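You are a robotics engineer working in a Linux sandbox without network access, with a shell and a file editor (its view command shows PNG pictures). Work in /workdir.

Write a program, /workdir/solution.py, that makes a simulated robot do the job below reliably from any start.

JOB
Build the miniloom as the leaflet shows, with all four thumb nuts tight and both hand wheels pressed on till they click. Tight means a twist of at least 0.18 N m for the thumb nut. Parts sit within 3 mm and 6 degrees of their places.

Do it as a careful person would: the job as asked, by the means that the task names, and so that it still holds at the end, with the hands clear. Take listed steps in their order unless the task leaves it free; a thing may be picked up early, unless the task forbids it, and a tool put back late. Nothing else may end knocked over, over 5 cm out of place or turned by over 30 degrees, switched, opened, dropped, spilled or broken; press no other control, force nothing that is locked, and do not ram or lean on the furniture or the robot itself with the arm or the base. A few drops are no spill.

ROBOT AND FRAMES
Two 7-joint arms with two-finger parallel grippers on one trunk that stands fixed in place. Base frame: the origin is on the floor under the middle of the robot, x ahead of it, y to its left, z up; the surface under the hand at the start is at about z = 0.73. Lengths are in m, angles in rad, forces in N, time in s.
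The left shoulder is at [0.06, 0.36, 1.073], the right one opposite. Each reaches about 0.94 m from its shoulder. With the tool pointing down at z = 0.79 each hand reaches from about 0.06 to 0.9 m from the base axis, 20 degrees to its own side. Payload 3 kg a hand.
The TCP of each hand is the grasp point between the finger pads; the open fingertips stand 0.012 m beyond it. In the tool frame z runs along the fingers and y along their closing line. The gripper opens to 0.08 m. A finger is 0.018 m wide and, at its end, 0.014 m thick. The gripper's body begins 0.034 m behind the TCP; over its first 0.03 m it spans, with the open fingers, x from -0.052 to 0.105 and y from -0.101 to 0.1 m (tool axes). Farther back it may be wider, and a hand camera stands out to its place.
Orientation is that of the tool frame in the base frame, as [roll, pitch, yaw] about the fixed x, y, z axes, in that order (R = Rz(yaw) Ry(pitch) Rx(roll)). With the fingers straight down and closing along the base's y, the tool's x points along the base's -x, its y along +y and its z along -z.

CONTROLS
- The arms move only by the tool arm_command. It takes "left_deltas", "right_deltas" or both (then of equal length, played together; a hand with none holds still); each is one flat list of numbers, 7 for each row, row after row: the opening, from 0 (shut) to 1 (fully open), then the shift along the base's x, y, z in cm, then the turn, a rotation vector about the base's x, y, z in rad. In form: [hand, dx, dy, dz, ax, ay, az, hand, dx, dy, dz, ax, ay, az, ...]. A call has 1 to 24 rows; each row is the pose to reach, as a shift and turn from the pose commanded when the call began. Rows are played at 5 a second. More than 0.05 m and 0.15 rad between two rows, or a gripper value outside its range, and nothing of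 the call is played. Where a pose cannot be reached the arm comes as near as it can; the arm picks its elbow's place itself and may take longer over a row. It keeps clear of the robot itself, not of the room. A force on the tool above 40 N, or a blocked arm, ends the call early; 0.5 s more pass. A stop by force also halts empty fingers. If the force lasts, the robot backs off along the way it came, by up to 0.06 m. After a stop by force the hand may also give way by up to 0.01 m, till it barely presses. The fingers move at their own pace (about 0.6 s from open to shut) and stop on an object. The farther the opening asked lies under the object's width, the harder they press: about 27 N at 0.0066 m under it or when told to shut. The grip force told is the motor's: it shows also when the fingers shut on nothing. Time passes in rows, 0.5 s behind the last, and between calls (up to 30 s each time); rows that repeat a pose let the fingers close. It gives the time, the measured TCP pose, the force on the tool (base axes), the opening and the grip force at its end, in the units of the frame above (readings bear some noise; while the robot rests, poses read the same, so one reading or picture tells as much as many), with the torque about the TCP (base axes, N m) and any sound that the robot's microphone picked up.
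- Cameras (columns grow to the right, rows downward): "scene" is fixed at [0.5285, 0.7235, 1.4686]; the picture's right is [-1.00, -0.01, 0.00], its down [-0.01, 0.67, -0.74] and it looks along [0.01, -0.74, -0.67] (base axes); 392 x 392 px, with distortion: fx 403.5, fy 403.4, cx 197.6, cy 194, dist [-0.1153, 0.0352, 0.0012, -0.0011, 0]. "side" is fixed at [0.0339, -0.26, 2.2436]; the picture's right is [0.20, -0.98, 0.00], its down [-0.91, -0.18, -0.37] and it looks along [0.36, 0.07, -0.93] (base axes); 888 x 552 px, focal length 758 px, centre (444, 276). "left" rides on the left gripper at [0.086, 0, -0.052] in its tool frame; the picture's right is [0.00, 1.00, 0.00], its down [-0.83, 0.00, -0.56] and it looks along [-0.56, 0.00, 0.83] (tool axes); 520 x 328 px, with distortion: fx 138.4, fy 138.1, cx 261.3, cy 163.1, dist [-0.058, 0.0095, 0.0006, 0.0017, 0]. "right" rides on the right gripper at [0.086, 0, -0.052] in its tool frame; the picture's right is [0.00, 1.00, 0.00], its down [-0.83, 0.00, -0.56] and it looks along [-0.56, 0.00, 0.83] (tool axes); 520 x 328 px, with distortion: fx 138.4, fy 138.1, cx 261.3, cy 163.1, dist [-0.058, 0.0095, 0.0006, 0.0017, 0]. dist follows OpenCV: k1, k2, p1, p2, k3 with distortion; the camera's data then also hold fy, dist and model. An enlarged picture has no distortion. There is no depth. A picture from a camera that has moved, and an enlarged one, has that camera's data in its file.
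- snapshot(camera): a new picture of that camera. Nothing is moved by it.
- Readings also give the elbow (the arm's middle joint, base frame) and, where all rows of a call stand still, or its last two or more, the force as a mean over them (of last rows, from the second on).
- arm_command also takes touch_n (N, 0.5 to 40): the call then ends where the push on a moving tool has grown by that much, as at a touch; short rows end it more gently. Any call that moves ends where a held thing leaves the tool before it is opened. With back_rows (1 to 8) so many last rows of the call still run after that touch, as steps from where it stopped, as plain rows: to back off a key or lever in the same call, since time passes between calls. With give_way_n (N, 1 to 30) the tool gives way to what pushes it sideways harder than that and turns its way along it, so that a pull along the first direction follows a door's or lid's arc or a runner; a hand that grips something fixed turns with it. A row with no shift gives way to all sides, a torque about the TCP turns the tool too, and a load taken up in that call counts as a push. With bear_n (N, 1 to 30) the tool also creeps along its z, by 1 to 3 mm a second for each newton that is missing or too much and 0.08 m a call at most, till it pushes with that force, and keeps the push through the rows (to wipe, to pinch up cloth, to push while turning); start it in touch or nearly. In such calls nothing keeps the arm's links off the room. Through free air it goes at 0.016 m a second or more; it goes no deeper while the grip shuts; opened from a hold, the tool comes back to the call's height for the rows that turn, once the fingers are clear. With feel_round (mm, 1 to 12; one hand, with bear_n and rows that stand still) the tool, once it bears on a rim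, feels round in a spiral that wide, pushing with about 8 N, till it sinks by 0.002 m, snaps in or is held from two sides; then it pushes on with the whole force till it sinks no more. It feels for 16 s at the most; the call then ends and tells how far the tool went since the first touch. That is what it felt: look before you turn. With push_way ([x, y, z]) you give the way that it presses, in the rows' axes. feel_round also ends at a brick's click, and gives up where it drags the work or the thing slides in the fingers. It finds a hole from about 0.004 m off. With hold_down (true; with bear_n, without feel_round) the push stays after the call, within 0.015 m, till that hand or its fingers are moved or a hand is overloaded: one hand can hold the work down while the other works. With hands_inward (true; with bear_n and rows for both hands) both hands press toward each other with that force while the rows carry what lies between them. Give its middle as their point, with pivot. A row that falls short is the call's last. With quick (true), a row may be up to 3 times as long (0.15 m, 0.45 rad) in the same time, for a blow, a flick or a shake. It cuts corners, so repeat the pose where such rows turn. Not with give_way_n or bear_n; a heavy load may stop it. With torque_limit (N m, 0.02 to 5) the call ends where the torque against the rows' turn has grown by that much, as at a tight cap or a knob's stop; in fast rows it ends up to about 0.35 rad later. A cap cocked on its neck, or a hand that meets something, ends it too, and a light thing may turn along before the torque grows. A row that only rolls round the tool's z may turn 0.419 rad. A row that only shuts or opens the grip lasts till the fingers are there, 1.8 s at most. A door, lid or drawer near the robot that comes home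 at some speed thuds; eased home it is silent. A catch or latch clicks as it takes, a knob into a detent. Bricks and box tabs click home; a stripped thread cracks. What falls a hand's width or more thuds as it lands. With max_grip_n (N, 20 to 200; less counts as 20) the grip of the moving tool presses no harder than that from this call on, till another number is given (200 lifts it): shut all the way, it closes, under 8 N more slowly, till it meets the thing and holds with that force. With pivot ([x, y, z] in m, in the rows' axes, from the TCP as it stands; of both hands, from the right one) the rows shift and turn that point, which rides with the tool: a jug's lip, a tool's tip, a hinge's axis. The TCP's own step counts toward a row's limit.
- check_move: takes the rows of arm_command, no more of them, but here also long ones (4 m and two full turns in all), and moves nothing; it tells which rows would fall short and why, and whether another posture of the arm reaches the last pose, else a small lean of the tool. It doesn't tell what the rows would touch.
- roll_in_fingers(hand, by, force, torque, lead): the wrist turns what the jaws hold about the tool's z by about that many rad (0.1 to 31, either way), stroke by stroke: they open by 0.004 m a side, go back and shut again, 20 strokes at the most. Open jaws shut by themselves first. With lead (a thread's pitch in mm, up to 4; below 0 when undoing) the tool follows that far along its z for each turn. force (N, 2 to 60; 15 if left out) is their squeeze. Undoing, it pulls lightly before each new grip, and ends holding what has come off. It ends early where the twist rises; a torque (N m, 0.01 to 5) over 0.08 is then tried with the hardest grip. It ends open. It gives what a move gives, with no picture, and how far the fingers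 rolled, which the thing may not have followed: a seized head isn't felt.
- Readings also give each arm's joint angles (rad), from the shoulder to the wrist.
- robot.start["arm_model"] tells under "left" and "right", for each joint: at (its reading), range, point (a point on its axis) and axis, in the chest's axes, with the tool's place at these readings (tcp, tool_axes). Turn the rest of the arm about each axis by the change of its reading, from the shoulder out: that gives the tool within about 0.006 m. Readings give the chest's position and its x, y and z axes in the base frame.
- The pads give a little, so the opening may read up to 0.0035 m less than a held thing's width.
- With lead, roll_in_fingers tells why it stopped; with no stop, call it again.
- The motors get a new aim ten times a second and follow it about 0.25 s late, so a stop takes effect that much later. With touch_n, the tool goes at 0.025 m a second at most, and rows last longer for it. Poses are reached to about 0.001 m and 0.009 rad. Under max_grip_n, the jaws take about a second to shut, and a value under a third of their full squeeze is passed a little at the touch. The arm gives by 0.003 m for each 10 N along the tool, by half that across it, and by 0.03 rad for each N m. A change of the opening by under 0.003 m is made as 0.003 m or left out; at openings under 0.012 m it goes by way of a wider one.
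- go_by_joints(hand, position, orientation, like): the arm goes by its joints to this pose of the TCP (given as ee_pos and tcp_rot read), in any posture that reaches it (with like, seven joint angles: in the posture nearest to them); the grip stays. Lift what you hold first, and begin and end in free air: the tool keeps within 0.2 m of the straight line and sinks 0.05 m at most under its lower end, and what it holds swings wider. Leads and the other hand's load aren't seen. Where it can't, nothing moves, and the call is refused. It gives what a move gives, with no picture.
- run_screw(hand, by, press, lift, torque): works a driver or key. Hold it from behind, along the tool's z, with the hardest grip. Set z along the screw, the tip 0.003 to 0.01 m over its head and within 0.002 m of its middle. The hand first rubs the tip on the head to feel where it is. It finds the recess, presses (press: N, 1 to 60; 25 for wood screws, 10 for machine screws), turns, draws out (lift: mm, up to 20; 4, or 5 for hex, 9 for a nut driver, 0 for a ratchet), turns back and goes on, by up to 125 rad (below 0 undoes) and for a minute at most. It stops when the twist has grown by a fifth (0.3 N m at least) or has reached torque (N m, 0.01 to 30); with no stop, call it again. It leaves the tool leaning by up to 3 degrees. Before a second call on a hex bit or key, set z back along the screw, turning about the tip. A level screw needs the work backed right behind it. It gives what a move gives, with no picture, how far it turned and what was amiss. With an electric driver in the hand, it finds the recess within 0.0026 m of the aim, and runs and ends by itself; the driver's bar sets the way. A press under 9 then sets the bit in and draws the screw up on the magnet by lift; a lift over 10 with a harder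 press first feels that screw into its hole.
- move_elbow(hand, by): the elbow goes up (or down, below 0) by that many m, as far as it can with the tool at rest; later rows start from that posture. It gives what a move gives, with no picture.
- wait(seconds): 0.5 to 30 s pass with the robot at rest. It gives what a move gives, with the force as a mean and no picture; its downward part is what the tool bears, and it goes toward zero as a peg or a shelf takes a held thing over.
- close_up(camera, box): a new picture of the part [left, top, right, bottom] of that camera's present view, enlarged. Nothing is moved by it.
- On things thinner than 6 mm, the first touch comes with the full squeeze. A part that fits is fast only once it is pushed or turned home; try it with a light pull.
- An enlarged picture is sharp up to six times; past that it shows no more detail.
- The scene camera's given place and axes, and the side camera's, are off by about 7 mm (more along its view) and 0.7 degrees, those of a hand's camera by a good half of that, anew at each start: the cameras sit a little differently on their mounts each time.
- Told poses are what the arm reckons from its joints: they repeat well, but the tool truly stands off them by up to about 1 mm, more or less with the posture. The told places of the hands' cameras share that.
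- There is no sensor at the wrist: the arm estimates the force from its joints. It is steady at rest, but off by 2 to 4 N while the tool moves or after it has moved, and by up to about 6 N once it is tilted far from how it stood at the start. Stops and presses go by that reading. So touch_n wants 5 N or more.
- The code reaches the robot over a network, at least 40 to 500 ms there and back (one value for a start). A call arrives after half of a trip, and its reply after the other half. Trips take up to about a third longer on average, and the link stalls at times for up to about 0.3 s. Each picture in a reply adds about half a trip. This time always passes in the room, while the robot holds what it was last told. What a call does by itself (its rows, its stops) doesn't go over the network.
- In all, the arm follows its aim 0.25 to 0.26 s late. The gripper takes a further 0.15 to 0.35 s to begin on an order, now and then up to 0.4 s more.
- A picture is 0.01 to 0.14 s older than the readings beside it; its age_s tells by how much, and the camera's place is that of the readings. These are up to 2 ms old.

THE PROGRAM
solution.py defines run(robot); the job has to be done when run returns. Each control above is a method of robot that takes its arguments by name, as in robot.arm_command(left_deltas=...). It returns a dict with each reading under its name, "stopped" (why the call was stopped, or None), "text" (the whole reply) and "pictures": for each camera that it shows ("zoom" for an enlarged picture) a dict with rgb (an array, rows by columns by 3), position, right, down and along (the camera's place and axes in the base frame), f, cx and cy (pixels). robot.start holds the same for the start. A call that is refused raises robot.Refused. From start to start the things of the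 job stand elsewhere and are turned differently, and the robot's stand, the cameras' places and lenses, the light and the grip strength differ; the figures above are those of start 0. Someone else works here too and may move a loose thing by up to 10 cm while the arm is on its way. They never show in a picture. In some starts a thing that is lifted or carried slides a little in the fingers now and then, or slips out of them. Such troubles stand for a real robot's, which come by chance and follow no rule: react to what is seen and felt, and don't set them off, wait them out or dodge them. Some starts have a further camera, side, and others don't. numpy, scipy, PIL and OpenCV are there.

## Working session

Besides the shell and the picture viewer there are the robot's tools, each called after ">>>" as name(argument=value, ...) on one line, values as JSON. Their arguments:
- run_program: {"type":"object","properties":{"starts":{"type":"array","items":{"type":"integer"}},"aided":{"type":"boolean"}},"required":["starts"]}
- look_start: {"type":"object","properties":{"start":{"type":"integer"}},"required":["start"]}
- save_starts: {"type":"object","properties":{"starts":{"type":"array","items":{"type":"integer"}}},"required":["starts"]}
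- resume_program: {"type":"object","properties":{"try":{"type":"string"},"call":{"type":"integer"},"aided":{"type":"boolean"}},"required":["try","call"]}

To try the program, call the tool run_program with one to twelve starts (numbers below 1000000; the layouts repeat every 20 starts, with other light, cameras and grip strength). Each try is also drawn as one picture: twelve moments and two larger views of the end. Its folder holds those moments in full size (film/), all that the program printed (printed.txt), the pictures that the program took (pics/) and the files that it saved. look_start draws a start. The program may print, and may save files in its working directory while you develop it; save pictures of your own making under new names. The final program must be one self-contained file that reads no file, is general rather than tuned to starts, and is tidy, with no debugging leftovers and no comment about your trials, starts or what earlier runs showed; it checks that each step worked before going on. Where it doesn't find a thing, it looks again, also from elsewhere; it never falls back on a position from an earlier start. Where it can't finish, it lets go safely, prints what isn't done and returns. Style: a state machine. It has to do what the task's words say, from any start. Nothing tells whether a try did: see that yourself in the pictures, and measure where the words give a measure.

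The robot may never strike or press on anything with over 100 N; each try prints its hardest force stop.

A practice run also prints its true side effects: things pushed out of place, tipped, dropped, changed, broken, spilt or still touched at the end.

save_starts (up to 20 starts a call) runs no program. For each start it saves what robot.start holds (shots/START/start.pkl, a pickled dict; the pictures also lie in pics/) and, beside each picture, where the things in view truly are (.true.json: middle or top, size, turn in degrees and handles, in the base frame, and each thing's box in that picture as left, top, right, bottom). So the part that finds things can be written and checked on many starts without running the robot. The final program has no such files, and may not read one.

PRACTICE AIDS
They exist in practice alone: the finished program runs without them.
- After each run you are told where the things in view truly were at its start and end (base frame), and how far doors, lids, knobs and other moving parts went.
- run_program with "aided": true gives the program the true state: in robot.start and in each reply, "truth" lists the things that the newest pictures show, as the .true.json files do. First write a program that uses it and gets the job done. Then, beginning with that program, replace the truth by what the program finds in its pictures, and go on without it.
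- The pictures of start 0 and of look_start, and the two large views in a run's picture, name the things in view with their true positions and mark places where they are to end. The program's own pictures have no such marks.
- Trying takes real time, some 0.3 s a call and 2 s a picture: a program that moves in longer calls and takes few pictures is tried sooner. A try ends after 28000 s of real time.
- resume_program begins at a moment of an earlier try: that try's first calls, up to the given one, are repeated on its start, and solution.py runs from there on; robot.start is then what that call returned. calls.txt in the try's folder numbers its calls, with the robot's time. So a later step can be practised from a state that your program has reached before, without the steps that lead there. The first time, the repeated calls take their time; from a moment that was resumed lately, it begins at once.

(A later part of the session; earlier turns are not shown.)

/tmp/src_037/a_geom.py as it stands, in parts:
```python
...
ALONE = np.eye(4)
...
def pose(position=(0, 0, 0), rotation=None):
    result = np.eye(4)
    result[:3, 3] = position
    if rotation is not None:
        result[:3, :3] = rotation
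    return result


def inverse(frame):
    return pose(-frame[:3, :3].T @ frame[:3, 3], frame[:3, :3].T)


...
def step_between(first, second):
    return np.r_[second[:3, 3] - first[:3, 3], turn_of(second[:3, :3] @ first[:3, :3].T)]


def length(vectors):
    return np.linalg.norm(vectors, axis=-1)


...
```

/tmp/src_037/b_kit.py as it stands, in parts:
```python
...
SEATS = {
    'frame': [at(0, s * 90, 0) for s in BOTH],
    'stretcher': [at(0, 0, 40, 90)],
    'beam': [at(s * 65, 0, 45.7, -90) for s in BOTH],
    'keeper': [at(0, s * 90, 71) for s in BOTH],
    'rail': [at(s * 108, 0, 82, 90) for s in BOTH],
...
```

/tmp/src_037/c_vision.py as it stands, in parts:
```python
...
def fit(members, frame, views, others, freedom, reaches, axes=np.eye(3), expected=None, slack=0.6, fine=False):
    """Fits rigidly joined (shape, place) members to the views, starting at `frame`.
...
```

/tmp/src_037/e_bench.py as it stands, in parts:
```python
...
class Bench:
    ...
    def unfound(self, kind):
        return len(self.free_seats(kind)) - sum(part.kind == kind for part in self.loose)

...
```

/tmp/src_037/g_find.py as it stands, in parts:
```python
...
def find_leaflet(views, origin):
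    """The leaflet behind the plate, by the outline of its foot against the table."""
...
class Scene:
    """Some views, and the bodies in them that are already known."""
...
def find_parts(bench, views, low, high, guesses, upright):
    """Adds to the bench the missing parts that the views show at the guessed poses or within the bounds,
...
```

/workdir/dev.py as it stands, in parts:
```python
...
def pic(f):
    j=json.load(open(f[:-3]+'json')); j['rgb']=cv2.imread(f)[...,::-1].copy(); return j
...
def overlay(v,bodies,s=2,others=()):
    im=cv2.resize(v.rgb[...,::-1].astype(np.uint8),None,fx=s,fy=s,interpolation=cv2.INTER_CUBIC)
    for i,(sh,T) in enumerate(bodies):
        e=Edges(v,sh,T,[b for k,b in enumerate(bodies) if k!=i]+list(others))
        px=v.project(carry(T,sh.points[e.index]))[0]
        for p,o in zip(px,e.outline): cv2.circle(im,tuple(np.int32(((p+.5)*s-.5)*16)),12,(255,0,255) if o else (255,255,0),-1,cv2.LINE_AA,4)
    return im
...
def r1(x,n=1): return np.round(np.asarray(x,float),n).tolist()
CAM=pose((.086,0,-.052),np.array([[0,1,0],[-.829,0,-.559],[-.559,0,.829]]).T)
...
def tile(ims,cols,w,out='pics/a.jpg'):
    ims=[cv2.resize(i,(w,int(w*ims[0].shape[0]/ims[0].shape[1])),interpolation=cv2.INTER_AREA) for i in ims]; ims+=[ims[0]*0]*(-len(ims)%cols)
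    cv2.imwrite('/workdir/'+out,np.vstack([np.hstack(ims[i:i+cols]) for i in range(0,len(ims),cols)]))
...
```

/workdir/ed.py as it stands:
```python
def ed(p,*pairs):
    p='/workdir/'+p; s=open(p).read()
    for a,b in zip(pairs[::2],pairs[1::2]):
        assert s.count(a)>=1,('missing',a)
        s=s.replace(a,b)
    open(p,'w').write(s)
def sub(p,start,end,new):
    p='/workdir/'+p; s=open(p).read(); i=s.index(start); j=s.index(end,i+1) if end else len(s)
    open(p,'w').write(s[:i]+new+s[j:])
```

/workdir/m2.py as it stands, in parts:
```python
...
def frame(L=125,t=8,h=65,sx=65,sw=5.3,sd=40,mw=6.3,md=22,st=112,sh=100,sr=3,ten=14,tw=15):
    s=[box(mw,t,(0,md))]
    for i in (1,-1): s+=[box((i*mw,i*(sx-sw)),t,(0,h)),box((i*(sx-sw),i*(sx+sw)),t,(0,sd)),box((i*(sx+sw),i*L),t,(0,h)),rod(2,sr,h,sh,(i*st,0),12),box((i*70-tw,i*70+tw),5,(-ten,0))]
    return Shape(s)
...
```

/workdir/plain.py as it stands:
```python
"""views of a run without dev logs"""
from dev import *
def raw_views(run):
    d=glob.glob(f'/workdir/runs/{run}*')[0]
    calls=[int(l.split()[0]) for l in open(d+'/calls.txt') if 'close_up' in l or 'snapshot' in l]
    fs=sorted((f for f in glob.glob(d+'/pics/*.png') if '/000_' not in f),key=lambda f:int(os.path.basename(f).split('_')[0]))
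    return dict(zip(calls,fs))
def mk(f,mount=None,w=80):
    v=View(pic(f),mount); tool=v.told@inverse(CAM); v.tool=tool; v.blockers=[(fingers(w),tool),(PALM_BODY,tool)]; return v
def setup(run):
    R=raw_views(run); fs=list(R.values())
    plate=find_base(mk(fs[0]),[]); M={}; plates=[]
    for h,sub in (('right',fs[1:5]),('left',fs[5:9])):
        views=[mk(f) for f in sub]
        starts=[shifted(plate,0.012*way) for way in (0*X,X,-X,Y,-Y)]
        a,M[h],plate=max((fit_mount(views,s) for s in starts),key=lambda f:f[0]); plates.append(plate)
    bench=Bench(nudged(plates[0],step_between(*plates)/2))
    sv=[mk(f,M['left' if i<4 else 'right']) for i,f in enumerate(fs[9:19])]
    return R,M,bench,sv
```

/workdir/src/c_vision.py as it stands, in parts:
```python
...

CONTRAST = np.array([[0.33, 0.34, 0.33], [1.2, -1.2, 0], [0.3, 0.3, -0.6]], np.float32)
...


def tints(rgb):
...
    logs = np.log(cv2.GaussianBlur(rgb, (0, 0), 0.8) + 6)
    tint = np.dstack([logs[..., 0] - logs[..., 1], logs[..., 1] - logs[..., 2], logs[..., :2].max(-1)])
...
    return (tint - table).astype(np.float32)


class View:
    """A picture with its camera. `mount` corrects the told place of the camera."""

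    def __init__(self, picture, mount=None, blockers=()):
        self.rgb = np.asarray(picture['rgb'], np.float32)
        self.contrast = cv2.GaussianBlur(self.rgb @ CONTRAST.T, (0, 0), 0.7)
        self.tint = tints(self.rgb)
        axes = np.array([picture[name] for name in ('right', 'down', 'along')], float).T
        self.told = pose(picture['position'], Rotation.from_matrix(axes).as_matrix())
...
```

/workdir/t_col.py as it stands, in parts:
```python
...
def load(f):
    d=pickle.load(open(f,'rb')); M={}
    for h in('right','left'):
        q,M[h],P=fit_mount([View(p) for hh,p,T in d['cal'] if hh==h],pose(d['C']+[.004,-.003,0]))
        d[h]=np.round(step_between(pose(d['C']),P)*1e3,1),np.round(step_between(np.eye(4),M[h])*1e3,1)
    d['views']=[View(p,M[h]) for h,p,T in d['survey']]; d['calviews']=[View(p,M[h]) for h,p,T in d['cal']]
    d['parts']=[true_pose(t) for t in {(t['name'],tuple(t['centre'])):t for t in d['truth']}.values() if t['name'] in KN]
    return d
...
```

```bash
cd /workdir && nproc && cat par.sh && cp -r src /tmp/src_037 && python3 - <<'EOF'
from ed import *
sub('src/c_vision.py','def tints(rgb):','class View:','''def tints(rgb):
    """Two logarithmic colour ratios and the brightness, each against the table top: the commonest of the greens."""
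    logs = np.log(cv2.GaussianBlur(rgb, (0, 0), 0.8) + 6)
    tint = np.dstack([logs[..., 0] - logs[..., 1], logs[..., 1] - logs[..., 2], logs[..., :2].max(-1)])
    pixels, table = tint[::2, ::2].reshape(-1, 3), TABLE_TINT
    red, yellow = pixels[:, 0], pixels[:, 1]
    greens = pixels[(np.abs(red - table[0]) < 0.22) & (np.abs(yellow - red - table[1] + table[0]) < 0.15)]
    if len(greens) > 0.02 * len(pixels):
        some = greens[::len(greens) // 300 + 1, :2]
        commonest = some[np.argmax((length(some[:, None] - some) < 0.04).sum(1))]
        table = np.median(pixels[(np.abs(pixels[:, :2] - commonest) < (0.07, 0.12)).all(1)], 0)
    return (tint - table).astype(np.float32)


''')
ed('src/c_vision.py',"np.float32)\n\n\ndef tints","np.float32)\nTABLE_TINT = np.array([-0.16, 0.27, 5.05])\n\n\ndef tints")
EOF
cat > /tmp/a3.py <<'EOF'
from plain import *
def old(rgb):
    logs = np.log(cv2.GaussianBlur(rgb, (0, 0), 0.8) + 6)
    tint = np.dstack([logs[..., 0] - logs[..., 1], logs[..., 1] - logs[..., 2], logs[..., :2].max(-1)])
    green = (tint[..., 0] < -0.08) & (tint[..., 1] > 0.12)
    return tint[0,0],(np.median(tint[green], 0) if green.mean() > 0.02 else np.array([-0.25, 0.3, 4.9])),green.mean()
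r=sys.argv[1]; n=0; out=[]
for c,f in raw_views(r).items():
    rgb=pic(f)['rgb'].astype(np.float32); t0,o,g=old(rgb); new=t0-tints(rgb)[0,0]; n+=1
    if np.abs((new-o)/(0.03,0.04,0.15)).max()>1: out.append(f"{os.path.basename(f)[:-9]}:g{g:.2f}{r1(o,2)}->{r1(new,2)}".replace(' ',''))
print(r,n,len(out),' '.join(out[:3]))
EOF
ls runs | grep -E '^03[67]' | OMP_NUM_THREADS=1 xargs -P 8 -n1 python3 /tmp/a3.py
```

```text
2
#!/bin/bash
# par.sh script args...: two processes, half the arguments each
export OMP_NUM_THREADS=1 OPENBLAS_NUM_THREADS=1; s=$1; shift; n=$(( ($#+1)/2 ))
(timeout 560 python3 $s "${@:1:$n}" > /tmp/a 2>&1 & timeout 560 python3 $s "${@:$((n+1))}" > /tmp/b 2>&1; wait); cat /tmp/a /tmp/b
036_start134 139 0 
036_start137 137 0 
036_start130 141 1 706:g0.54[-0.15,0.19,5.04]->[-0.1,0.2,5.3]
036_start133 146 2 837:g0.10[-0.21,0.22,4.33]->[-0.14,0.28,5.2] 857:g0.02[-0.25,0.3,4.9]->[-0.11,0.33,4.89]
036_start129 143 0 
036_start136 145 1 751:g0.41[-0.19,0.18,4.61]->[-0.18,0.19,5.13]
036_start135 147 4 422:g0.04[-0.09,0.37,4.64]->[-0.06,0.39,4.59] 434:g0.03[-0.09,0.38,4.63]->[-0.06,0.39,4.58] 445:g0.03[-0.09,0.37,4.71]->[-0.06,0.38,4.66]
036_start132 163 5 080:g0.10[-0.12,0.3,4.74]->[-0.1,0.31,4.55] 770:g0.23[-0.13,0.29,4.54]->[-0.12,0.31,4.72] 777:g0.24[-0.13,0.29,4.53]->[-0.12,0.31,4.71]
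036_start183 140 2 743:g0.33[-0.13,0.2,5.18]->[-0.09,0.18,5.45] 786:g0.33[-0.12,0.22,4.47]->[-0.07,0.19,5.06]
036_start140 143 0 
037_start202 137 0 
036_start138 158 0 
036_start163 157 0 
037_start201 154 1 717:g0.02[-0.25,0.3,4.9]->[-0.06,0.32,4.35]
037_start203 142 0 
037_start200 247 3 272:g0.22[-0.13,0.3,4.71]->[-0.13,0.33,4.55] 275:g0.22[-0.13,0.29,4.89]->[-0.12,0.32,4.72] 559:g0.12[-0.13,0.29,4.9]->[-0.12,0.29,4.73]
037_start205 141 4 295:g0.01[-0.25,0.3,4.9]->[-0.16,0.27,5.05] 297:g0.01[-0.25,0.3,4.9]->[-0.16,0.27,5.05] 300:g0.01[-0.25,0.3,4.9]->[-0.16,0.27,5.05]
037_start206 138 1 692:g0.34[-0.11,0.25,4.63]->[-0.06,0.23,5.3]
037_start209 131 0 
037_start207 145 0 
037_start208 141 0 
037_start204 165 4 104:g0.13[-0.16,0.25,4.63]->[-0.08,0.33,4.2] 338:g0.23[-0.13,0.27,4.69]->[-0.12,0.28,4.53] 596:g0.00[-0.25,0.3,4.9]->[-0.16,0.27,5.05]
037_start210 156 96 005:g0.00[-0.25,0.3,4.9]->[-0.04,0.41,4.62] 008:g0.00[-0.25,0.3,4.9]->[-0.02,0.41,4.69] 010:g0.00[-0.25,0.3,4.9]->[-0.03,0.4,4.94]
037_start219 134 1 807:g0.02[-0.25,0.3,4.9]->[-0.15,0.29,5.03]
```

```bash
cd /workdir && sed -i 's/commonest) < (0.07, 0.12))/commonest) < (0.1, 0.12))/' src/c_vision.py && cat > t_surv.py <<'EOF'
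from plain import *
import time
for r in sys.argv[1:]:
    try:
        t=time.time(); R,M,bench,sv=setup(r)
        bench.fixed.append(find_leaflet(sv,bench.origin)); S={}
        bo=Scene.__dict__['best_of']
        def b(sc,kind,frames,upright):
            x=bo(sc,kind,frames,upright)
            if x: S[x.frame.tobytes()]=x.sure
            return x
        Scene.best_of=b
        leads=find_parts(bench,sv,-np.inf,np.inf,bench.rests,True); Scene.best_of=bo
        print(r,'missing',[k for k in SEATS if bench.unfound(k)],len(leads),'weak',[(p.kind,round(S[p.frame.tobytes()],2)) for p in bench.loose if S[p.frame.tobytes()]<.7],round(time.time()-t),flush=True)
    except Exception as e: print(r,'ERR',repr(e),flush=True)
EOF
./par.sh t_surv.py 037_start210 036_start135 034_start120 034_start121 029_start62 037_start206 033_start119 027_start53
```

```text
037_start210 missing [] 0 weak [] 11
036_start135 missing [] 0 weak [] 14
034_start120 missing [] 0 weak [] 10
034_start121 missing [] 0 weak [] 9
029_start62 missing [] 0 weak [] 11
037_start206 missing [] 0 weak [] 12
033_start119 missing [] 0 weak [] 12
027_start53 missing [] 0 weak [] 16
```

View /workdir/runs/037_start200/film.png

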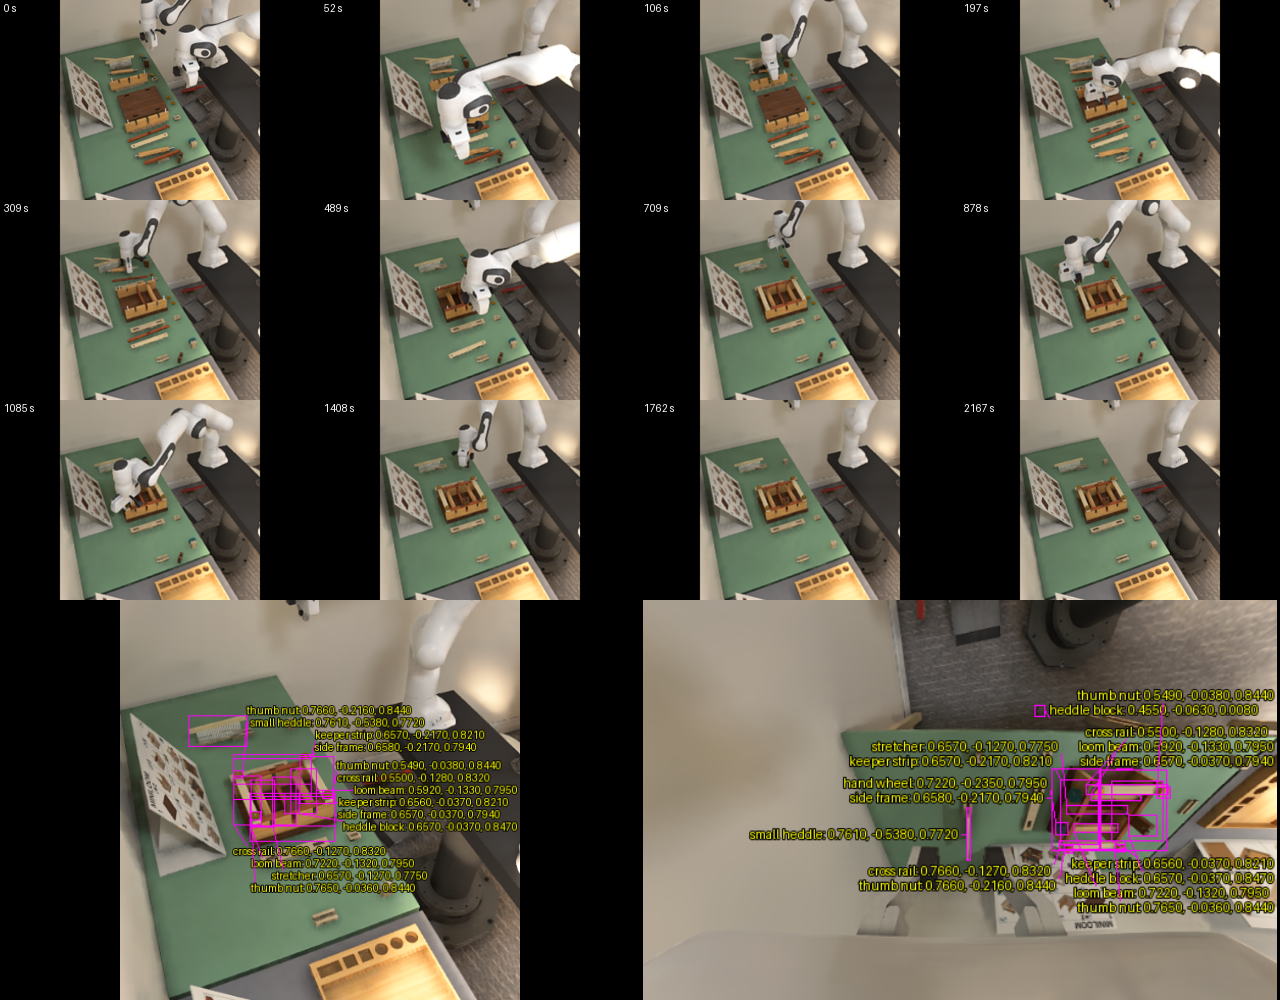

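```bash
cd /workdir && cat > /tmp/a4.py <<'EOF'
from plain import *
R=raw_views('037_start200'); T={int(l.split()[0]):l.split()[1] for l in open('runs/037_start200/calls.txt')}
for c,f in R.items():
    if 720<c<830:
        j=json.load(open(f[:-3]+'json')); A=np.array([j[n] for n in('right','down','along')]).T
        tool=pose(j['position'],A)@inverse(CAM); print(c,T[c],os.path.basename(f),r1(tool[:3,3]*1e3,0),r1(tool[:3,0],2))
EOF
python3 /tmp/a4.py; sed -n 296,335p src/f_plan.py; sed -n 350,451p src/f_plan.py
```

```text
722 1364.8 783_zoom.png [604.0, 314.0, 848.0] [-0.72, -0.69, -0.01]
723 1364.9 784_zoom.png [604.0, 314.0, 848.0] [-0.72, -0.69, -0.01]
729 1378.7 790_zoom.png [657.0, -35.0, 900.0] [-1.0, -0.01, -0.01]
731 1381.2 792_zoom.png [657.0, -36.0, 879.0] [-1.0, 0.0, -0.0]
736 1389.0 797_zoom.png [658.0, -37.0, 933.0] [-1.0, 0.0, -0.0]
742 1401.8 803_zoom.png [508.0, -468.0, 846.0] [0.77, -0.64, 0.0]
743 1402.0 804_zoom.png [507.0, -468.0, 846.0] [0.77, -0.64, 0.0]
753 1423.8 815_zoom.png [538.0, -366.0, 1008.0] [-0.61, 0.78, -0.16]
755 1426.6 817_zoom.png [528.0, -385.0, 1008.0] [-0.98, 0.09, -0.15]
757 1429.4 819_zoom.png [536.0, -406.0, 1007.0] [-0.69, -0.71, -0.16]
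759 1432.6 821_zoom.png [562.0, -412.0, 1008.0] [0.32, -0.94, -0.15]
763 1455.0 825_zoom.png [808.0, -341.0, 1008.0] [-0.62, 0.77, -0.16]
765 1457.8 827_zoom.png [797.0, -357.0, 1007.0] [-0.98, 0.1, -0.15]
767 1460.6 829_zoom.png [806.0, -379.0, 1008.0] [-0.69, -0.71, -0.15]
770 1465.2 832_zoom.png [810.0, -383.0, 1012.0] [0.32, -0.93, -0.15]
773 1488.0 836_zoom.png [847.0, -353.0, 1009.0] [-0.62, 0.77, -0.16]
775 1490.9 838_zoom.png [850.0, -371.0, 1009.0] [-0.98, 0.1, -0.16]
777 1493.9 840_zoom.png [846.0, -392.0, 1009.0] [-0.69, -0.71, -0.15]
779 1497.1 842_zoom.png [807.0, -390.0, 1021.0] [0.32, -0.93, -0.15]
783 1522.7 846_zoom.png [611.0, 246.0, 1038.0] [-1.0, 0.0, -0.0]
785 1525.3 848_zoom.png [812.0, 326.0, 1039.0] [-1.0, 0.0, -0.0]
787 1527.9 850_zoom.png [780.0, 131.0, 1042.0] [-1.0, -0.0, -0.01]
789 1530.4 852_zoom.png [612.0, 26.0, 1039.0] [-1.0, -0.0, -0.0]
793 1540.5 856_zoom.png [612.0, -205.0, 1038.0] [-1.0, 0.0, -0.0]
795 1542.7 858_zoom.png [781.0, -149.0, 1042.0] [-1.0, 0.0, -0.0]
797 1545.3 860_zoom.png [812.0, -365.0, 1039.0] [-1.0, -0.0, -0.01]
799 1547.7 862_zoom.png [613.0, -444.0, 1038.0] [-1.0, -0.0, -0.0]
801 1550.5 864_zoom.png [612.0, -674.0, 1038.0] [-1.0, -0.0, -0.0]
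803 1552.9 866_zoom.png [781.0, -570.0, 1042.0] [-1.0, -0.0, -0.0]
808 1571.1 872_zoom.png [884.0, -378.0, 864.0] [-0.91, 0.0, -0.41]
809 1571.3 873_zoom.png [884.0, -378.0, 864.0] [-0.91, 0.0, -0.41]
811 1574.6 875_zoom.png [839.0, -360.0, 1012.0] [-0.62, 0.77, -0.15]
813 1577.4 877_zoom.png [854.0, -376.0, 1008.0] [-0.98, 0.1, -0.16]
815 1580.2 879_zoom.png [849.0, -396.0, 1010.0] [-0.69, -0.71, -0.15]
818 1584.8 882_zoom.png [810.0, -395.0, 1021.0] [0.32, -0.94, -0.15]
822 1611.1 886_zoom.png [612.0, 245.0, 1038.0] [-1.0, -0.0, -0.0]
824 1613.6 888_zoom.png [812.0, 326.0, 1039.0] [-1.0, -0.0, -0.0]
826 1616.0 890_zoom.png [780.0, 132.0, 1042.0] [-1.0, 0.0, -0.01]
828 1618.4 892_zoom.png [612.0, 26.0, 1039.0] [-1.0, -0.0, -0.01]
        frames = [[job.source.frame]] if job.source.bodies and job.kind != 'nut' else []
        frames += [[frame @ twist for twist in likenesses(kind)] for kind, frame in self.bench.rests
                   if kind == job.kind and not overlaps(Body(kind, frame), self.bench.bodies(job.part))]
        frames += self.spots(job.part) if job.kind != 'heddle' else []
        actual = copy.copy(job.grasp)
        actual.tool = pose(inverse(held)[:3, 3] * X + job.grasp.tool[:3, 3] * (Y + Z), held[:3, :3].T)
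        for grasp, alike in itertools.product((actual, job.grasp), frames[:60]):
            sites = [Site(job.kind, frame, self.bench.bodies(job.part)) for frame in alike]
            cost, site = self.cheapest(sites, job.hand, grasp)
            if cost < np.inf and (job.kind == 'wheel' or wrist_margin(job.hand, site.frame @ grasp.tool) > 0.05):
                yield site

    def spots(self, part):
        """Free places for a part, the likeliest first; each is a list of poses that differ only in their turn."""
        bench = self.bench
        rest = next(frame for kind, frame in bench.rests if kind == 'heddle')
        if part.kind == 'heddle' and length((part.frame - rest)[1:3, 3]) < 5 * MM:
            along = part.frame[:3, 0] * np.sign(part.frame[0, 0]) * (1, 1, 0)
            slides = [rest[0, 3] + offset - part.centre[0] for offset in (0.035, -0.035, 0.08, -0.08)]
            return [[shifted(part.frame, along * slide)] for slide in slides if abs(slide) > 0.02]
        return [] if part.kind in ('frame', 'wheel', 'heddle') else self.free_ground(part, np.eye(4))

    def free_ground(self, part, lie):
        """Spots for a part that is turned by `lie`."""
        bench = self.bench
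        relief, rated, skin = Relief(bench.bodies(part)), [], carry(lie, part.shape.skin)
        grid = np.dstack(np.meshgrid(*map(np.arange, bench.low, bench.high - (0.2, 0), (0.01, 0.01)))).reshape(-1, 2)
        for floor, yaw in itertools.product((TABLE_Z, bench.plate.centre[2]), (0, 90)):
            points = grid[:, None] + carry(at(0, 0, 0, yaw), skin[::len(skin) // 120 + 1])[:, :2]
            room = np.minimum(relief.room(floor)[relief.cells(points)].min(1), 0.06)
            edge = np.minimum(points - bench.low, bench.high - points).min((1, 2))
            cost = length(grid - part.centre[:2]) + length(grid - bench.plate.centre[:2]) \
                - 10 * room - 5 * np.minimum(edge, 0.05) + 20 * (floor - TABLE_Z)
            rated += [(cost[i], np.r_[grid[i], floor - skin[:, 2].min()], yaw)
                      for i in np.flatnonzero((room > 0.014) & (edge > 0.015))]
        chosen = []
        for _, place, yaw in sorted(rated, key=lambda spot: spot[0]):
            if all(length(place - other) > 0.045 or yaw != turned for other, turned in chosen):
                chosen.append((place, yaw))
        return [[pose(place) @ at(0, 0, 0, yaw + half) @ lie for half in (0, 180)] for place, yaw in chosen]
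        return None

    def set_aside(self, part, limit, suits=lambda body: True):
        """A transfer to a free place that suits, from which the part can later go to its seat.
        Failing that, one to a place from which the other hand can take it there."""
        source, kind = self.source(part), part.kind
        if not source.usable(limit):
            return None
        present, seats = self.bench.bodies(part), self.seats(kind)
        later = self.bench.when_due(kind) + [other for other in self.bench.loose if other is not part
                                             and list(SEATS).index(other.kind) >= list(SEATS).index(kind)]
        good, relays = [], []
        for frames in self.spots(part):
            sites = [Site(kind, frame, present) for frame in frames]
            final = [site for site in sites if not self.bench.over_plate(site.frame[:3, 3])
                     and suits(Body(kind, site.frame)) and self.best([Site(kind, site.frame, later)], seats, EASY - 1)]
            transfer = self.best([source], final, limit)
            if transfer:
                return transfer
            good, relays = good + final, relays + [sites]
            if len(good) > 8 and not part.upright:
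                return self.by_both_hands([source], good)
        for sites in relays if good else ():
            transfer = self.best([source], sites, limit)
            if transfer and self.best([transfer.target], good[:12], EASY - 1):
                return transfer
        return None

    def make_room(self, sources, targets, limit, depth=1):
        """A transfer that takes a neighbour out of the way of a grasp at one of the sources."""
        def holds(site):
            rough = [] if site.part.upright else rough_grasps(site.kind, site.frame, headings(site.kind, site.frame)[0])
            return [(site, grasp, hand) for grasp in grasps(site.kind) + pinches(site.kind) + rough for hand in SIDES]

        groups = {}
        for source, grasp, hand in itertools.chain(*map(holds, sources)):
            cost = grasp.cost + source.strain(hand, grasp)
            if cost < limit - 1 and not self.is_barred(hand, source.frame @ grasp.tool):
                blockers = tuple(body for body, gap in zip(source.bodies, source.gaps(grasp)) if gap < 0)
                if blockers and all(body in self.bench.loose for body in blockers) and (
                        not targets or any(cost + target.cost(hand, grasp) < limit - 1 for target in targets)):
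                    groups.setdefault((source, blockers), []).append(grasp)
        ordered = sorted(groups, key=lambda key: len(key[1]))[:5]
        for source, blockers in ordered:
            def suits(body):
                site = Site(source.kind, source.frame, [body])
                return any(site.gaps(grasp)[0] >= AMPLE_ROOM / 2 for grasp in groups[source, blockers])

            for blocker in blockers:
                transfer = self.set_aside(blocker, limit, suits)
                if transfer:
                    return transfer
        for blocker in dict.fromkeys(body for _, blockers in ordered for body in blockers) if depth else ():
            transfer = self.make_room([self.source(blocker)], (), limit, depth - 1)
            if transfer:
                return transfer
        return None

    def shut_in(self):
        """The loose parts that lie on the plate, or that the growing loom would put out of the hands' reach."""
        bench = self.bench
        return [part for part in bench.loose if part.kind not in ('frame', 'wheel', 'heddle', bench.next_kind())
                and (bench.over_plate(part.centre) or not self.source(part, bench.when_due(part.kind)).usable(EASY - 1))]

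    def opening_move(self, sources, shut_in):
        """The frame and seat that leave the most of those parts in reach for the moment."""
        choices = []
        for source, seat in itertools.product(sources, self.bench.free_seats('frame')):
            transfer = self.best([source], self.seats('frame', [seat]), FEASIBLE)
            if transfer:
                after = [Body('frame', transfer.target.frame)]
                freed = sum(self.source(part, self.bench.bodies(part, source.part) + after).usable(EASY)
                            for part in shut_in)
                choices.append((transfer.cost - 10 * freed, transfer))
        return min(choices, key=lambda choice: choice[0], default=(0, None))[1]

    def proposals(self, kind):
        """Transfers, or None where there is no such transfer, the most wanted first. Fallen parts go first."""
        due, seats = [part for part in self.bench.loose if part.kind == kind], self.seats(kind)
        for part in due:
            if not part.upright or self.bench.over_plate(part.centre):
                yield self.best(self.sources(part), [seat for seat in seats if seat.has(part)] or seats, FEASIBLE)
                yield self.by_both_hands(self.sources(part), seats)
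                yield self.fish_out(part)
        sources, shut_in = [source for part in due for source in self.sources(part)], self.shut_in()
        for part in shut_in:
            yield self.set_aside(part, FEASIBLE if self.bench.fitted or not part.upright else EASY)
            yield None if part.upright or self.source(part).usable(FEASIBLE) else self.fish_out(part)
        if kind == 'frame' and shut_in:
            yield self.opening_move(sources, shut_in)
        for limit in (EASY, FEASIBLE):
            yield self.best(sources, seats, limit)
            for part in due:
                yield self.set_aside(part, limit)
            yield self.make_room(sources, seats, limit)
            yield self.by_both_hands(sources, seats) if limit == FEASIBLE else None
            yield self.make_room(sources, (), limit)
        yield from (self.fish_out(part) for part in due
                    if kind not in ('frame', 'heddle') and not on_peg(kind, part.frame))

    def next_transfer(self, kind):
        return next(filter(None, self.proposals(kind)), None)
```

```bash
cd /workdir && ./par.sh t_surv.py $(ls runs | grep -E '^0(29|33|34|36|37)') | awk '!/missing \[\] 0 weak \[\]/ {print} END {print NR" runs"}'
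```

```text
029_start60 missing [] 0 weak [('block', np.float64(0.65)), ('wheel', np.float64(0.68)), ('nut', np.float64(0.7)), ('nut', np.float64(0.62))] 14
029_start61 missing [] 0 weak [('beam', np.float64(0.67)), ('nut', np.float64(0.63))] 18
029_start64 missing [] 0 weak [('block', np.float64(0.68)), ('wheel', np.float64(0.68))] 16
029_start65 missing [] 0 weak [('nut', np.float64(0.7))] 12
029_start66 ERR TypeError("'NoneType' object is not subscriptable")
029_start67 missing [] 0 weak [('stretcher', np.float64(0.7))] 13
029_start74 missing [] 0 weak [('block', np.float64(0.7)), ('wheel', np.float64(0.7))] 14
029_start77 missing [] 0 weak [('stretcher', np.float64(0.67)), ('wheel', np.float64(0.69))] 15
029_start78 missing [] 0 weak [('stretcher', np.float64(0.68))] 13
033_start103 missing [] 0 weak [('beam', np.float64(0.65))] 15
033_start107 missing [] 0 weak [('beam', np.float64(0.69)), ('stretcher', np.float64(0.68)), ('wheel', np.float64(0.7))] 16
033_start112 missing [] 0 weak [('nut', np.float64(0.68))] 11
033_start115 missing [] 0 weak [('wheel', np.float64(0.68))] 13
033_start116 missing [] 0 weak [('wheel', np.float64(0.68))] 10
033_start117 missing [] 0 weak [('stretcher', np.float64(0.68))] 14
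034_start123 missing [] 0 weak [('beam', np.float64(0.69))] 13
034_start126 missing [] 0 weak [('nut', np.float64(0.67))] 13
034_start128 missing [] 0 weak [('heddle', np.float64(0.69)), ('block', np.float64(0.68)), ('wheel', np.float64(0.63)), ('nut', np.float64(0.65)), ('nut', np.float64(0.64))] 22
034_start143 missing [] 0 weak [('beam', np.float64(0.69))] 13
036_start130 missing [] 0 weak [('wheel', np.float64(0.69))] 13
036_start132 missing [] 0 weak [('beam', np.float64(0.67)), ('stretcher', np.float64(0.65))] 16
036_start136 missing ['nut'] 1 weak [('heddle', np.float64(0.64)), ('beam', np.float64(0.65)), ('block', np.float64(0.66)), ('wheel', np.float64(0.63)), ('nut', np.float64(0.62))] 21
036_start163 missing [] 0 weak [('beam', np.float64(0.68))] 15
037_start204 missing [] 0 weak [('nut', np.float64(0.68))] 14
037_start205 missing [] 0 weak [('nut', np.float64(0.69))] 12
60 runs
```

>>> save_starts(starts=[300,301,302,303,304,305,306,307,308,309,310,311,312,313,314,315,316,317,318,319])

```text
shots/300: start.pkl, pics/000_scene.true.json, pics/000_right.true.json, pics/000_left.true.json, pics/000_side.true.json
shots/301: start.pkl, pics/000_scene.true.json, pics/000_right.true.json, pics/000_left.true.json, pics/000_side.true.json
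shots/302: start.pkl, pics/000_scene.true.json, pics/000_right.true.json, pics/000_left.true.json, pics/000_side.true.json
shots/303: start.pkl, pics/000_scene.true.json, pics/000_right.true.json, pics/000_left.true.json, pics/000_side.true.json
shots/304: start.pkl, pics/000_scene.true.json, pics/000_right.true.json, pics/000_left.true.json, pics/000_side.true.json
shots/305: start.pkl, pics/000_scene.true.json, pics/000_right.true.json, pics/000_left.true.json, pics/000_side.true.json
shots/306: start.pkl, pics/000_scene.true.json, pics/000_right.true.json, pics/000_left.true.json, pics/000_side.true.json
shots/307: start.pkl, pics/000_scene.true.json, pics/000_right.true.json, pics/000_left.true.json, pics/000_side.true.json
shots/308: start.pkl, pics/000_scene.true.json, pics/000_right.true.json, pics/000_left.true.json, pics/000_side.true.json
shots/309: start.pkl, pics/000_scene.true.json, pics/000_right.true.json, pics/000_left.true.json, pics/000_side.true.json
shots/310: start.pkl, pics/000_scene.true.json, pics/000_right.true.json, pics/000_left.true.json, pics/000_side.true.json
shots/311: start.pkl, pics/000_scene.true.json, pics/000_right.true.json, pics/000_left.true.json, pics/000_side.true.json
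shots/312: start.pkl, pics/000_scene.true.json, pics/000_right.true.json, pics/000_left.true.json, pics/000_side.true.json
shots/313: start.pkl, pics/000_scene.true.json, pics/000_right.true.json, pics/000_left.true.json, pics/000_side.true.json
shots/314: start.pkl, pics/000_scene.true.json, pics/000_right.true.json, pics/000_left.true.json, pics/000_side.true.json
shots/315: start.pkl, pics/000_scene.true.json, pics/000_right.true.json, pics/000_left.true.json, pics/000_side.true.json
shots/316: start.pkl, pics/000_scene.true.json, pics/000_right.true.json, pics/000_left.true.json, pics/000_side.true.json
shots/317: start.pkl, pics/000_scene.true.json, pics/000_right.true.json, pics/000_left.true.json, pics/000_side.true.json
shots/318: start.pkl, pics/000_scene.true.json, pics/000_right.true.json, pics/000_left.true.json, pics/000_side.true.json
shots/319: start.pkl, pics/000_scene.true.json, pics/000_right.true.json, pics/000_left.true.json, pics/000_side.true.json
```

>>> save_starts(starts=[320,321,322,323,324,325,326,327,328,329,330,331,332,333,334,335,336,337,338,339])

```text
shots/320: start.pkl, pics/000_scene.true.json, pics/000_right.true.json, pics/000_left.true.json, pics/000_side.true.json
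shots/321: start.pkl, pics/000_scene.true.json, pics/000_right.true.json, pics/000_left.true.json, pics/000_side.true.json
shots/322: start.pkl, pics/000_scene.true.json, pics/000_right.true.json, pics/000_left.true.json, pics/000_side.true.json
shots/323: start.pkl, pics/000_scene.true.json, pics/000_right.true.json, pics/000_left.true.json, pics/000_side.true.json
shots/324: start.pkl, pics/000_scene.true.json, pics/000_right.true.json, pics/000_left.true.json, pics/000_side.true.json
shots/325: start.pkl, pics/000_scene.true.json, pics/000_right.true.json, pics/000_left.true.json, pics/000_side.true.json
shots/326: start.pkl, pics/000_scene.true.json, pics/000_right.true.json, pics/000_left.true.json, pics/000_side.true.json
shots/327: start.pkl, pics/000_scene.true.json, pics/000_right.true.json, pics/000_left.true.json, pics/000_side.true.json
shots/328: start.pkl, pics/000_scene.true.json, pics/000_right.true.json, pics/000_left.true.json, pics/000_side.true.json
shots/329: start.pkl, pics/000_scene.true.json, pics/000_right.true.json, pics/000_left.true.json, pics/000_side.true.json
shots/330: start.pkl, pics/000_scene.true.json, pics/000_right.true.json, pics/000_left.true.json, pics/000_side.true.json
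shots/331: start.pkl, pics/000_scene.true.json, pics/000_right.true.json, pics/000_left.true.json, pics/000_side.true.json
shots/332: start.pkl, pics/000_scene.true.json, pics/000_right.true.json, pics/000_left.true.json, pics/000_side.true.json
shots/333: start.pkl, pics/000_scene.true.json, pics/000_right.true.json, pics/000_left.true.json, pics/000_side.true.json
shots/334: start.pkl, pics/000_scene.true.json, pics/000_right.true.json, pics/000_left.true.json, pics/000_side.true.json
shots/335: start.pkl, pics/000_scene.true.json, pics/000_right.true.json, pics/000_left.true.json, pics/000_side.true.json
shots/336: start.pkl, pics/000_scene.true.json, pics/000_right.true.json, pics/000_left.true.json, pics/000_side.true.json
shots/337: start.pkl, pics/000_scene.true.json, pics/000_right.true.json, pics/000_left.true.json, pics/000_side.true.json
shots/338: start.pkl, pics/000_scene.true.json, pics/000_right.true.json, pics/000_left.true.json, pics/000_side.true.json
shots/339: start.pkl, pics/000_scene.true.json, pics/000_right.true.json, pics/000_left.true.json, pics/000_side.true.json
```

>>> save_starts(starts=[340,341,342,343,344,345,346,347,348,349,350,351,352,353,354,355,356,357,358,359])

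```text
shots/340: start.pkl, pics/000_scene.true.json, pics/000_right.true.json, pics/000_left.true.json, pics/000_side.true.json
shots/341: start.pkl, pics/000_scene.true.json, pics/000_right.true.json, pics/000_left.true.json, pics/000_side.true.json
shots/342: start.pkl, pics/000_scene.true.json, pics/000_right.true.json, pics/000_left.true.json, pics/000_side.true.json
shots/343: start.pkl, pics/000_scene.true.json, pics/000_right.true.json, pics/000_left.true.json, pics/000_side.true.json
shots/344: start.pkl, pics/000_scene.true.json, pics/000_right.true.json, pics/000_left.true.json, pics/000_side.true.json
shots/345: start.pkl, pics/000_scene.true.json, pics/000_right.true.json, pics/000_left.true.json, pics/000_side.true.json
shots/346: start.pkl, pics/000_scene.true.json, pics/000_right.true.json, pics/000_left.true.json, pics/000_side.true.json
shots/347: start.pkl, pics/000_scene.true.json, pics/000_right.true.json, pics/000_left.true.json, pics/000_side.true.json
shots/348: start.pkl, pics/000_scene.true.json, pics/000_right.true.json, pics/000_left.true.json, pics/000_side.true.json
shots/349: start.pkl, pics/000_scene.true.json, pics/000_right.true.json, pics/000_left.true.json, pics/000_side.true.json
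shots/350: start.pkl, pics/000_scene.true.json, pics/000_right.true.json, pics/000_left.true.json, pics/000_side.true.json
shots/351: start.pkl, pics/000_scene.true.json, pics/000_right.true.json, pics/000_left.true.json, pics/000_side.true.json
shots/352: start.pkl, pics/000_scene.true.json, pics/000_right.true.json, pics/000_left.true.json, pics/000_side.true.json
shots/353: start.pkl, pics/000_scene.true.json, pics/000_right.true.json, pics/000_left.true.json, pics/000_side.true.json
shots/354: start.pkl, pics/000_scene.true.json, pics/000_right.true.json, pics/000_left.true.json, pics/000_side.true.json
shots/355: start.pkl, pics/000_scene.true.json, pics/000_right.true.json, pics/000_left.true.json, pics/000_side.true.json
shots/356: start.pkl, pics/000_scene.true.json, pics/000_right.true.json, pics/000_left.true.json, pics/000_side.true.json
shots/357: start.pkl, pics/000_scene.true.json, pics/000_right.true.json, pics/000_left.true.json, pics/000_side.true.json
shots/358: start.pkl, pics/000_scene.true.json, pics/000_right.true.json, pics/000_left.true.json, pics/000_side.true.json
shots/359: start.pkl, pics/000_scene.true.json, pics/000_right.true.json, pics/000_left.true.json, pics/000_side.true.json
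```

>>> save_starts(starts=[360,361,362,363,364,365,366,367,368,369,370,371,372,373,374,375,376,377,378,379])

```text
shots/360: start.pkl, pics/000_scene.true.json, pics/000_right.true.json, pics/000_left.true.json, pics/000_side.true.json
shots/361: start.pkl, pics/000_scene.true.json, pics/000_right.true.json, pics/000_left.true.json, pics/000_side.true.json
shots/362: start.pkl, pics/000_scene.true.json, pics/000_right.true.json, pics/000_left.true.json, pics/000_side.true.json
shots/363: start.pkl, pics/000_scene.true.json, pics/000_right.true.json, pics/000_left.true.json, pics/000_side.true.json
shots/364: start.pkl, pics/000_scene.true.json, pics/000_right.true.json, pics/000_left.true.json, pics/000_side.true.json
shots/365: start.pkl, pics/000_scene.true.json, pics/000_right.true.json, pics/000_left.true.json, pics/000_side.true.json
shots/366: start.pkl, pics/000_scene.true.json, pics/000_right.true.json, pics/000_left.true.json, pics/000_side.true.json
shots/367: start.pkl, pics/000_scene.true.json, pics/000_right.true.json, pics/000_left.true.json, pics/000_side.true.json
shots/368: start.pkl, pics/000_scene.true.json, pics/000_right.true.json, pics/000_left.true.json, pics/000_side.true.json
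shots/369: start.pkl, pics/000_scene.true.json, pics/000_right.true.json, pics/000_left.true.json, pics/000_side.true.json
shots/370: start.pkl, pics/000_scene.true.json, pics/000_right.true.json, pics/000_left.true.json, pics/000_side.true.json
shots/371: start.pkl, pics/000_scene.true.json, pics/000_right.true.json, pics/000_left.true.json, pics/000_side.true.json
shots/372: start.pkl, pics/000_scene.true.json, pics/000_right.true.json, pics/000_left.true.json, pics/000_side.true.json
shots/373: start.pkl, pics/000_scene.true.json, pics/000_right.true.json, pics/000_left.true.json, pics/000_side.true.json
shots/374: start.pkl, pics/000_scene.true.json, pics/000_right.true.json, pics/000_left.true.json, pics/000_side.true.json
shots/375: start.pkl, pics/000_scene.true.json, pics/000_right.true.json, pics/000_left.true.json, pics/000_side.true.json
shots/376: start.pkl, pics/000_scene.true.json, pics/000_right.true.json, pics/000_left.true.json, pics/000_side.true.json
shots/377: start.pkl, pics/000_scene.true.json, pics/000_right.true.json, pics/000_left.true.json, pics/000_side.true.json
shots/378: start.pkl, pics/000_scene.true.json, pics/000_right.true.json, pics/000_left.true.json, pics/000_side.true.json
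shots/379: start.pkl, pics/000_scene.true.json, pics/000_right.true.json, pics/000_left.true.json, pics/000_side.true.json
```

>>> save_starts(starts=[380,381,382,383,384,385,386,387,388,389,390,391,392,393,394,395,396,397,398,399])

```text
shots/380: start.pkl, pics/000_scene.true.json, pics/000_right.true.json, pics/000_left.true.json, pics/000_side.true.json
shots/381: start.pkl, pics/000_scene.true.json, pics/000_right.true.json, pics/000_left.true.json, pics/000_side.true.json
shots/382: start.pkl, pics/000_scene.true.json, pics/000_right.true.json, pics/000_left.true.json, pics/000_side.true.json
shots/383: start.pkl, pics/000_scene.true.json, pics/000_right.true.json, pics/000_left.true.json, pics/000_side.true.json
shots/384: start.pkl, pics/000_scene.true.json, pics/000_right.true.json, pics/000_left.true.json, pics/000_side.true.json
shots/385: start.pkl, pics/000_scene.true.json, pics/000_right.true.json, pics/000_left.true.json, pics/000_side.true.json
shots/386: start.pkl, pics/000_scene.true.json, pics/000_right.true.json, pics/000_left.true.json, pics/000_side.true.json
shots/387: start.pkl, pics/000_scene.true.json, pics/000_right.true.json, pics/000_left.true.json, pics/000_side.true.json
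shots/388: start.pkl, pics/000_scene.true.json, pics/000_right.true.json, pics/000_left.true.json, pics/000_side.true.json
shots/389: start.pkl, pics/000_scene.true.json, pics/000_right.true.json, pics/000_left.true.json, pics/000_side.true.json
shots/390: start.pkl, pics/000_scene.true.json, pics/000_right.true.json, pics/000_left.true.json, pics/000_side.true.json
shots/391: start.pkl, pics/000_scene.true.json, pics/000_right.true.json, pics/000_left.true.json, pics/000_side.true.json
shots/392: start.pkl, pics/000_scene.true.json, pics/000_right.true.json, pics/000_left.true.json, pics/000_side.true.json
shots/393: start.pkl, pics/000_scene.true.json, pics/000_right.true.json, pics/000_left.true.json, pics/000_side.true.json
shots/394: start.pkl, pics/000_scene.true.json, pics/000_right.true.json, pics/000_left.true.json, pics/000_side.true.json
shots/395: start.pkl, pics/000_scene.true.json, pics/000_right.true.json, pics/000_left.true.json, pics/000_side.true.json
shots/396: start.pkl, pics/000_scene.true.json, pics/000_right.true.json, pics/000_left.true.json, pics/000_side.true.json
shots/397: start.pkl, pics/000_scene.true.json, pics/000_right.true.json, pics/000_left.true.json, pics/000_side.true.json
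shots/398: start.pkl, pics/000_scene.true.json, pics/000_right.true.json, pics/000_left.true.json, pics/000_side.true.json
shots/399: start.pkl, pics/000_scene.true.json, pics/000_right.true.json, pics/000_left.true.json, pics/000_side.true.json
```

```bash
cd /workdir && cat > /tmp/a5.py <<'EOF'
from plain import *
ims=[]
for r in ('036_start136','034_start128'):
    R,M,bench,sv=setup(r)
    bench.fixed.append(find_leaflet(sv,bench.origin)); S={}
    bo=Scene.__dict__['best_of']
    def b(sc,kind,frames,upright):
        x=bo(sc,kind,frames,upright)
        if x: S[x.frame.tobytes()]=x
        return x
    Scene.best_of=b
    leads=find_parts(bench,sv,-np.inf,np.inf,bench.rests,True); Scene.best_of=bo
    print(r,{h:r1(step_between(ALONE,m)*1e3) for h,m in M.items()})
    for p in bench.loose:
        x=S[p.frame.tobytes()]; print('  ',p.kind,r1([x.sure,x.fit.quality,x.fit.weakest,x.support],2),r1((p.centre-bench.origin[:3,3])[:2]*1e3,0))
    ims+=[overlay(v,[tuple(b) for b in bench.loose],1) for v in (sv[0],sv[7])]
tile(ims,2,900)
EOF
python3 /tmp/a5.py
```

```text
036_start136 {'right': [-0.9, 5.4, -4.5, 2.2, -4.6, 0.5], 'left': [0.2, 0.1, -0.4, 0.4, -4.5, 3.9]}
   frame [0.86, 0.9, 0.85, 0.81] [25.0, 181.0]
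   beam [0.75, 0.75, 0.67, 0.83] [61.0, 355.0]
   stretcher [0.79, 0.85, 0.76, 0.68] [26.0, 404.0]
   keeper [0.9, 0.9, 0.9, 0.9] [29.0, 233.0]
   rail [0.76, 0.77, 0.6, 0.89] [-66.0, -493.0]
   rail [0.86, 0.84, 0.83, 0.94] [13.0, 277.0]
   block [0.87, 0.96, 0.93, 0.65] [-80.0, 338.0]
   wheel [0.81, 0.82, 0.8, 0.81] [-154.0, 379.0]
   nut [0.8, 0.8, 0.76, 0.83] [-175.0, 46.0]
   nut [0.77, 0.87, 0.77, 0.58] [-170.0, 316.0]
   frame [0.71, 0.66, 0.59, 0.91] [22.0, -179.0]
   heddle [0.64, 0.65, 0.47, 0.8] [25.0, -403.0]
   beam [0.65, 0.65, 0.45, 0.86] [130.0, -308.0]
   keeper [0.76, 0.82, 0.55, 0.86] [54.0, -225.0]
   block [0.66, 0.64, 0.59, 0.77] [-190.0, -103.0]
   wheel [0.63, 0.58, 0.57, 0.8] [-154.0, -391.0]
   nut [0.62, 0.63, 0.57, 0.67] [-120.0, -248.0]
034_start128 {'right': [2.6, -2.3, -10.0, 3.9, -1.3, -1.1], 'left': [0.1, 5.6, 0.2, 1.2, -1.2, 2.4]}
   frame [0.89, 0.91, 0.9, 0.85] [26.0, 180.0]
   beam [0.78, 0.74, 0.73, 0.9] [48.0, 342.0]
   stretcher [0.8, 0.86, 0.76, 0.74] [26.0, 403.0]
   keeper [0.77, 0.82, 0.67, 0.78] [18.0, 233.0]
   rail [0.77, 0.81, 0.58, 0.9] [-70.0, -279.0]
   rail [0.8, 0.76, 0.72, 0.95] [26.0, 287.0]
   block [0.75, 0.79, 0.69, 0.73] [-168.0, 104.0]
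   wheel [0.87, 0.88, 0.85, 0.87] [-154.0, 378.0]
   nut [0.77, 0.77, 0.73, 0.81] [-165.0, -530.0]
   nut [0.78, 0.88, 0.8, 0.58] [-121.0, 286.0]
   frame [0.72, 0.69, 0.59, 0.93] [22.0, -179.0]
   heddle [0.69, 0.69, 0.59, 0.81] [23.0, -402.0]
   beam [0.71, 0.72, 0.55, 0.86] [63.0, -350.0]
   keeper [0.78, 0.78, 0.67, 0.88] [15.0, -225.0]
   block [0.68, 0.71, 0.64, 0.67] [-180.0, -105.0]
   wheel [0.63, 0.59, 0.56, 0.79] [-155.0, -390.0]
   nut [0.65, 0.63, 0.58, 0.78] [-111.0, -341.0]
   nut [0.64, 0.62, 0.59, 0.71] [-185.0, -6.0]
```

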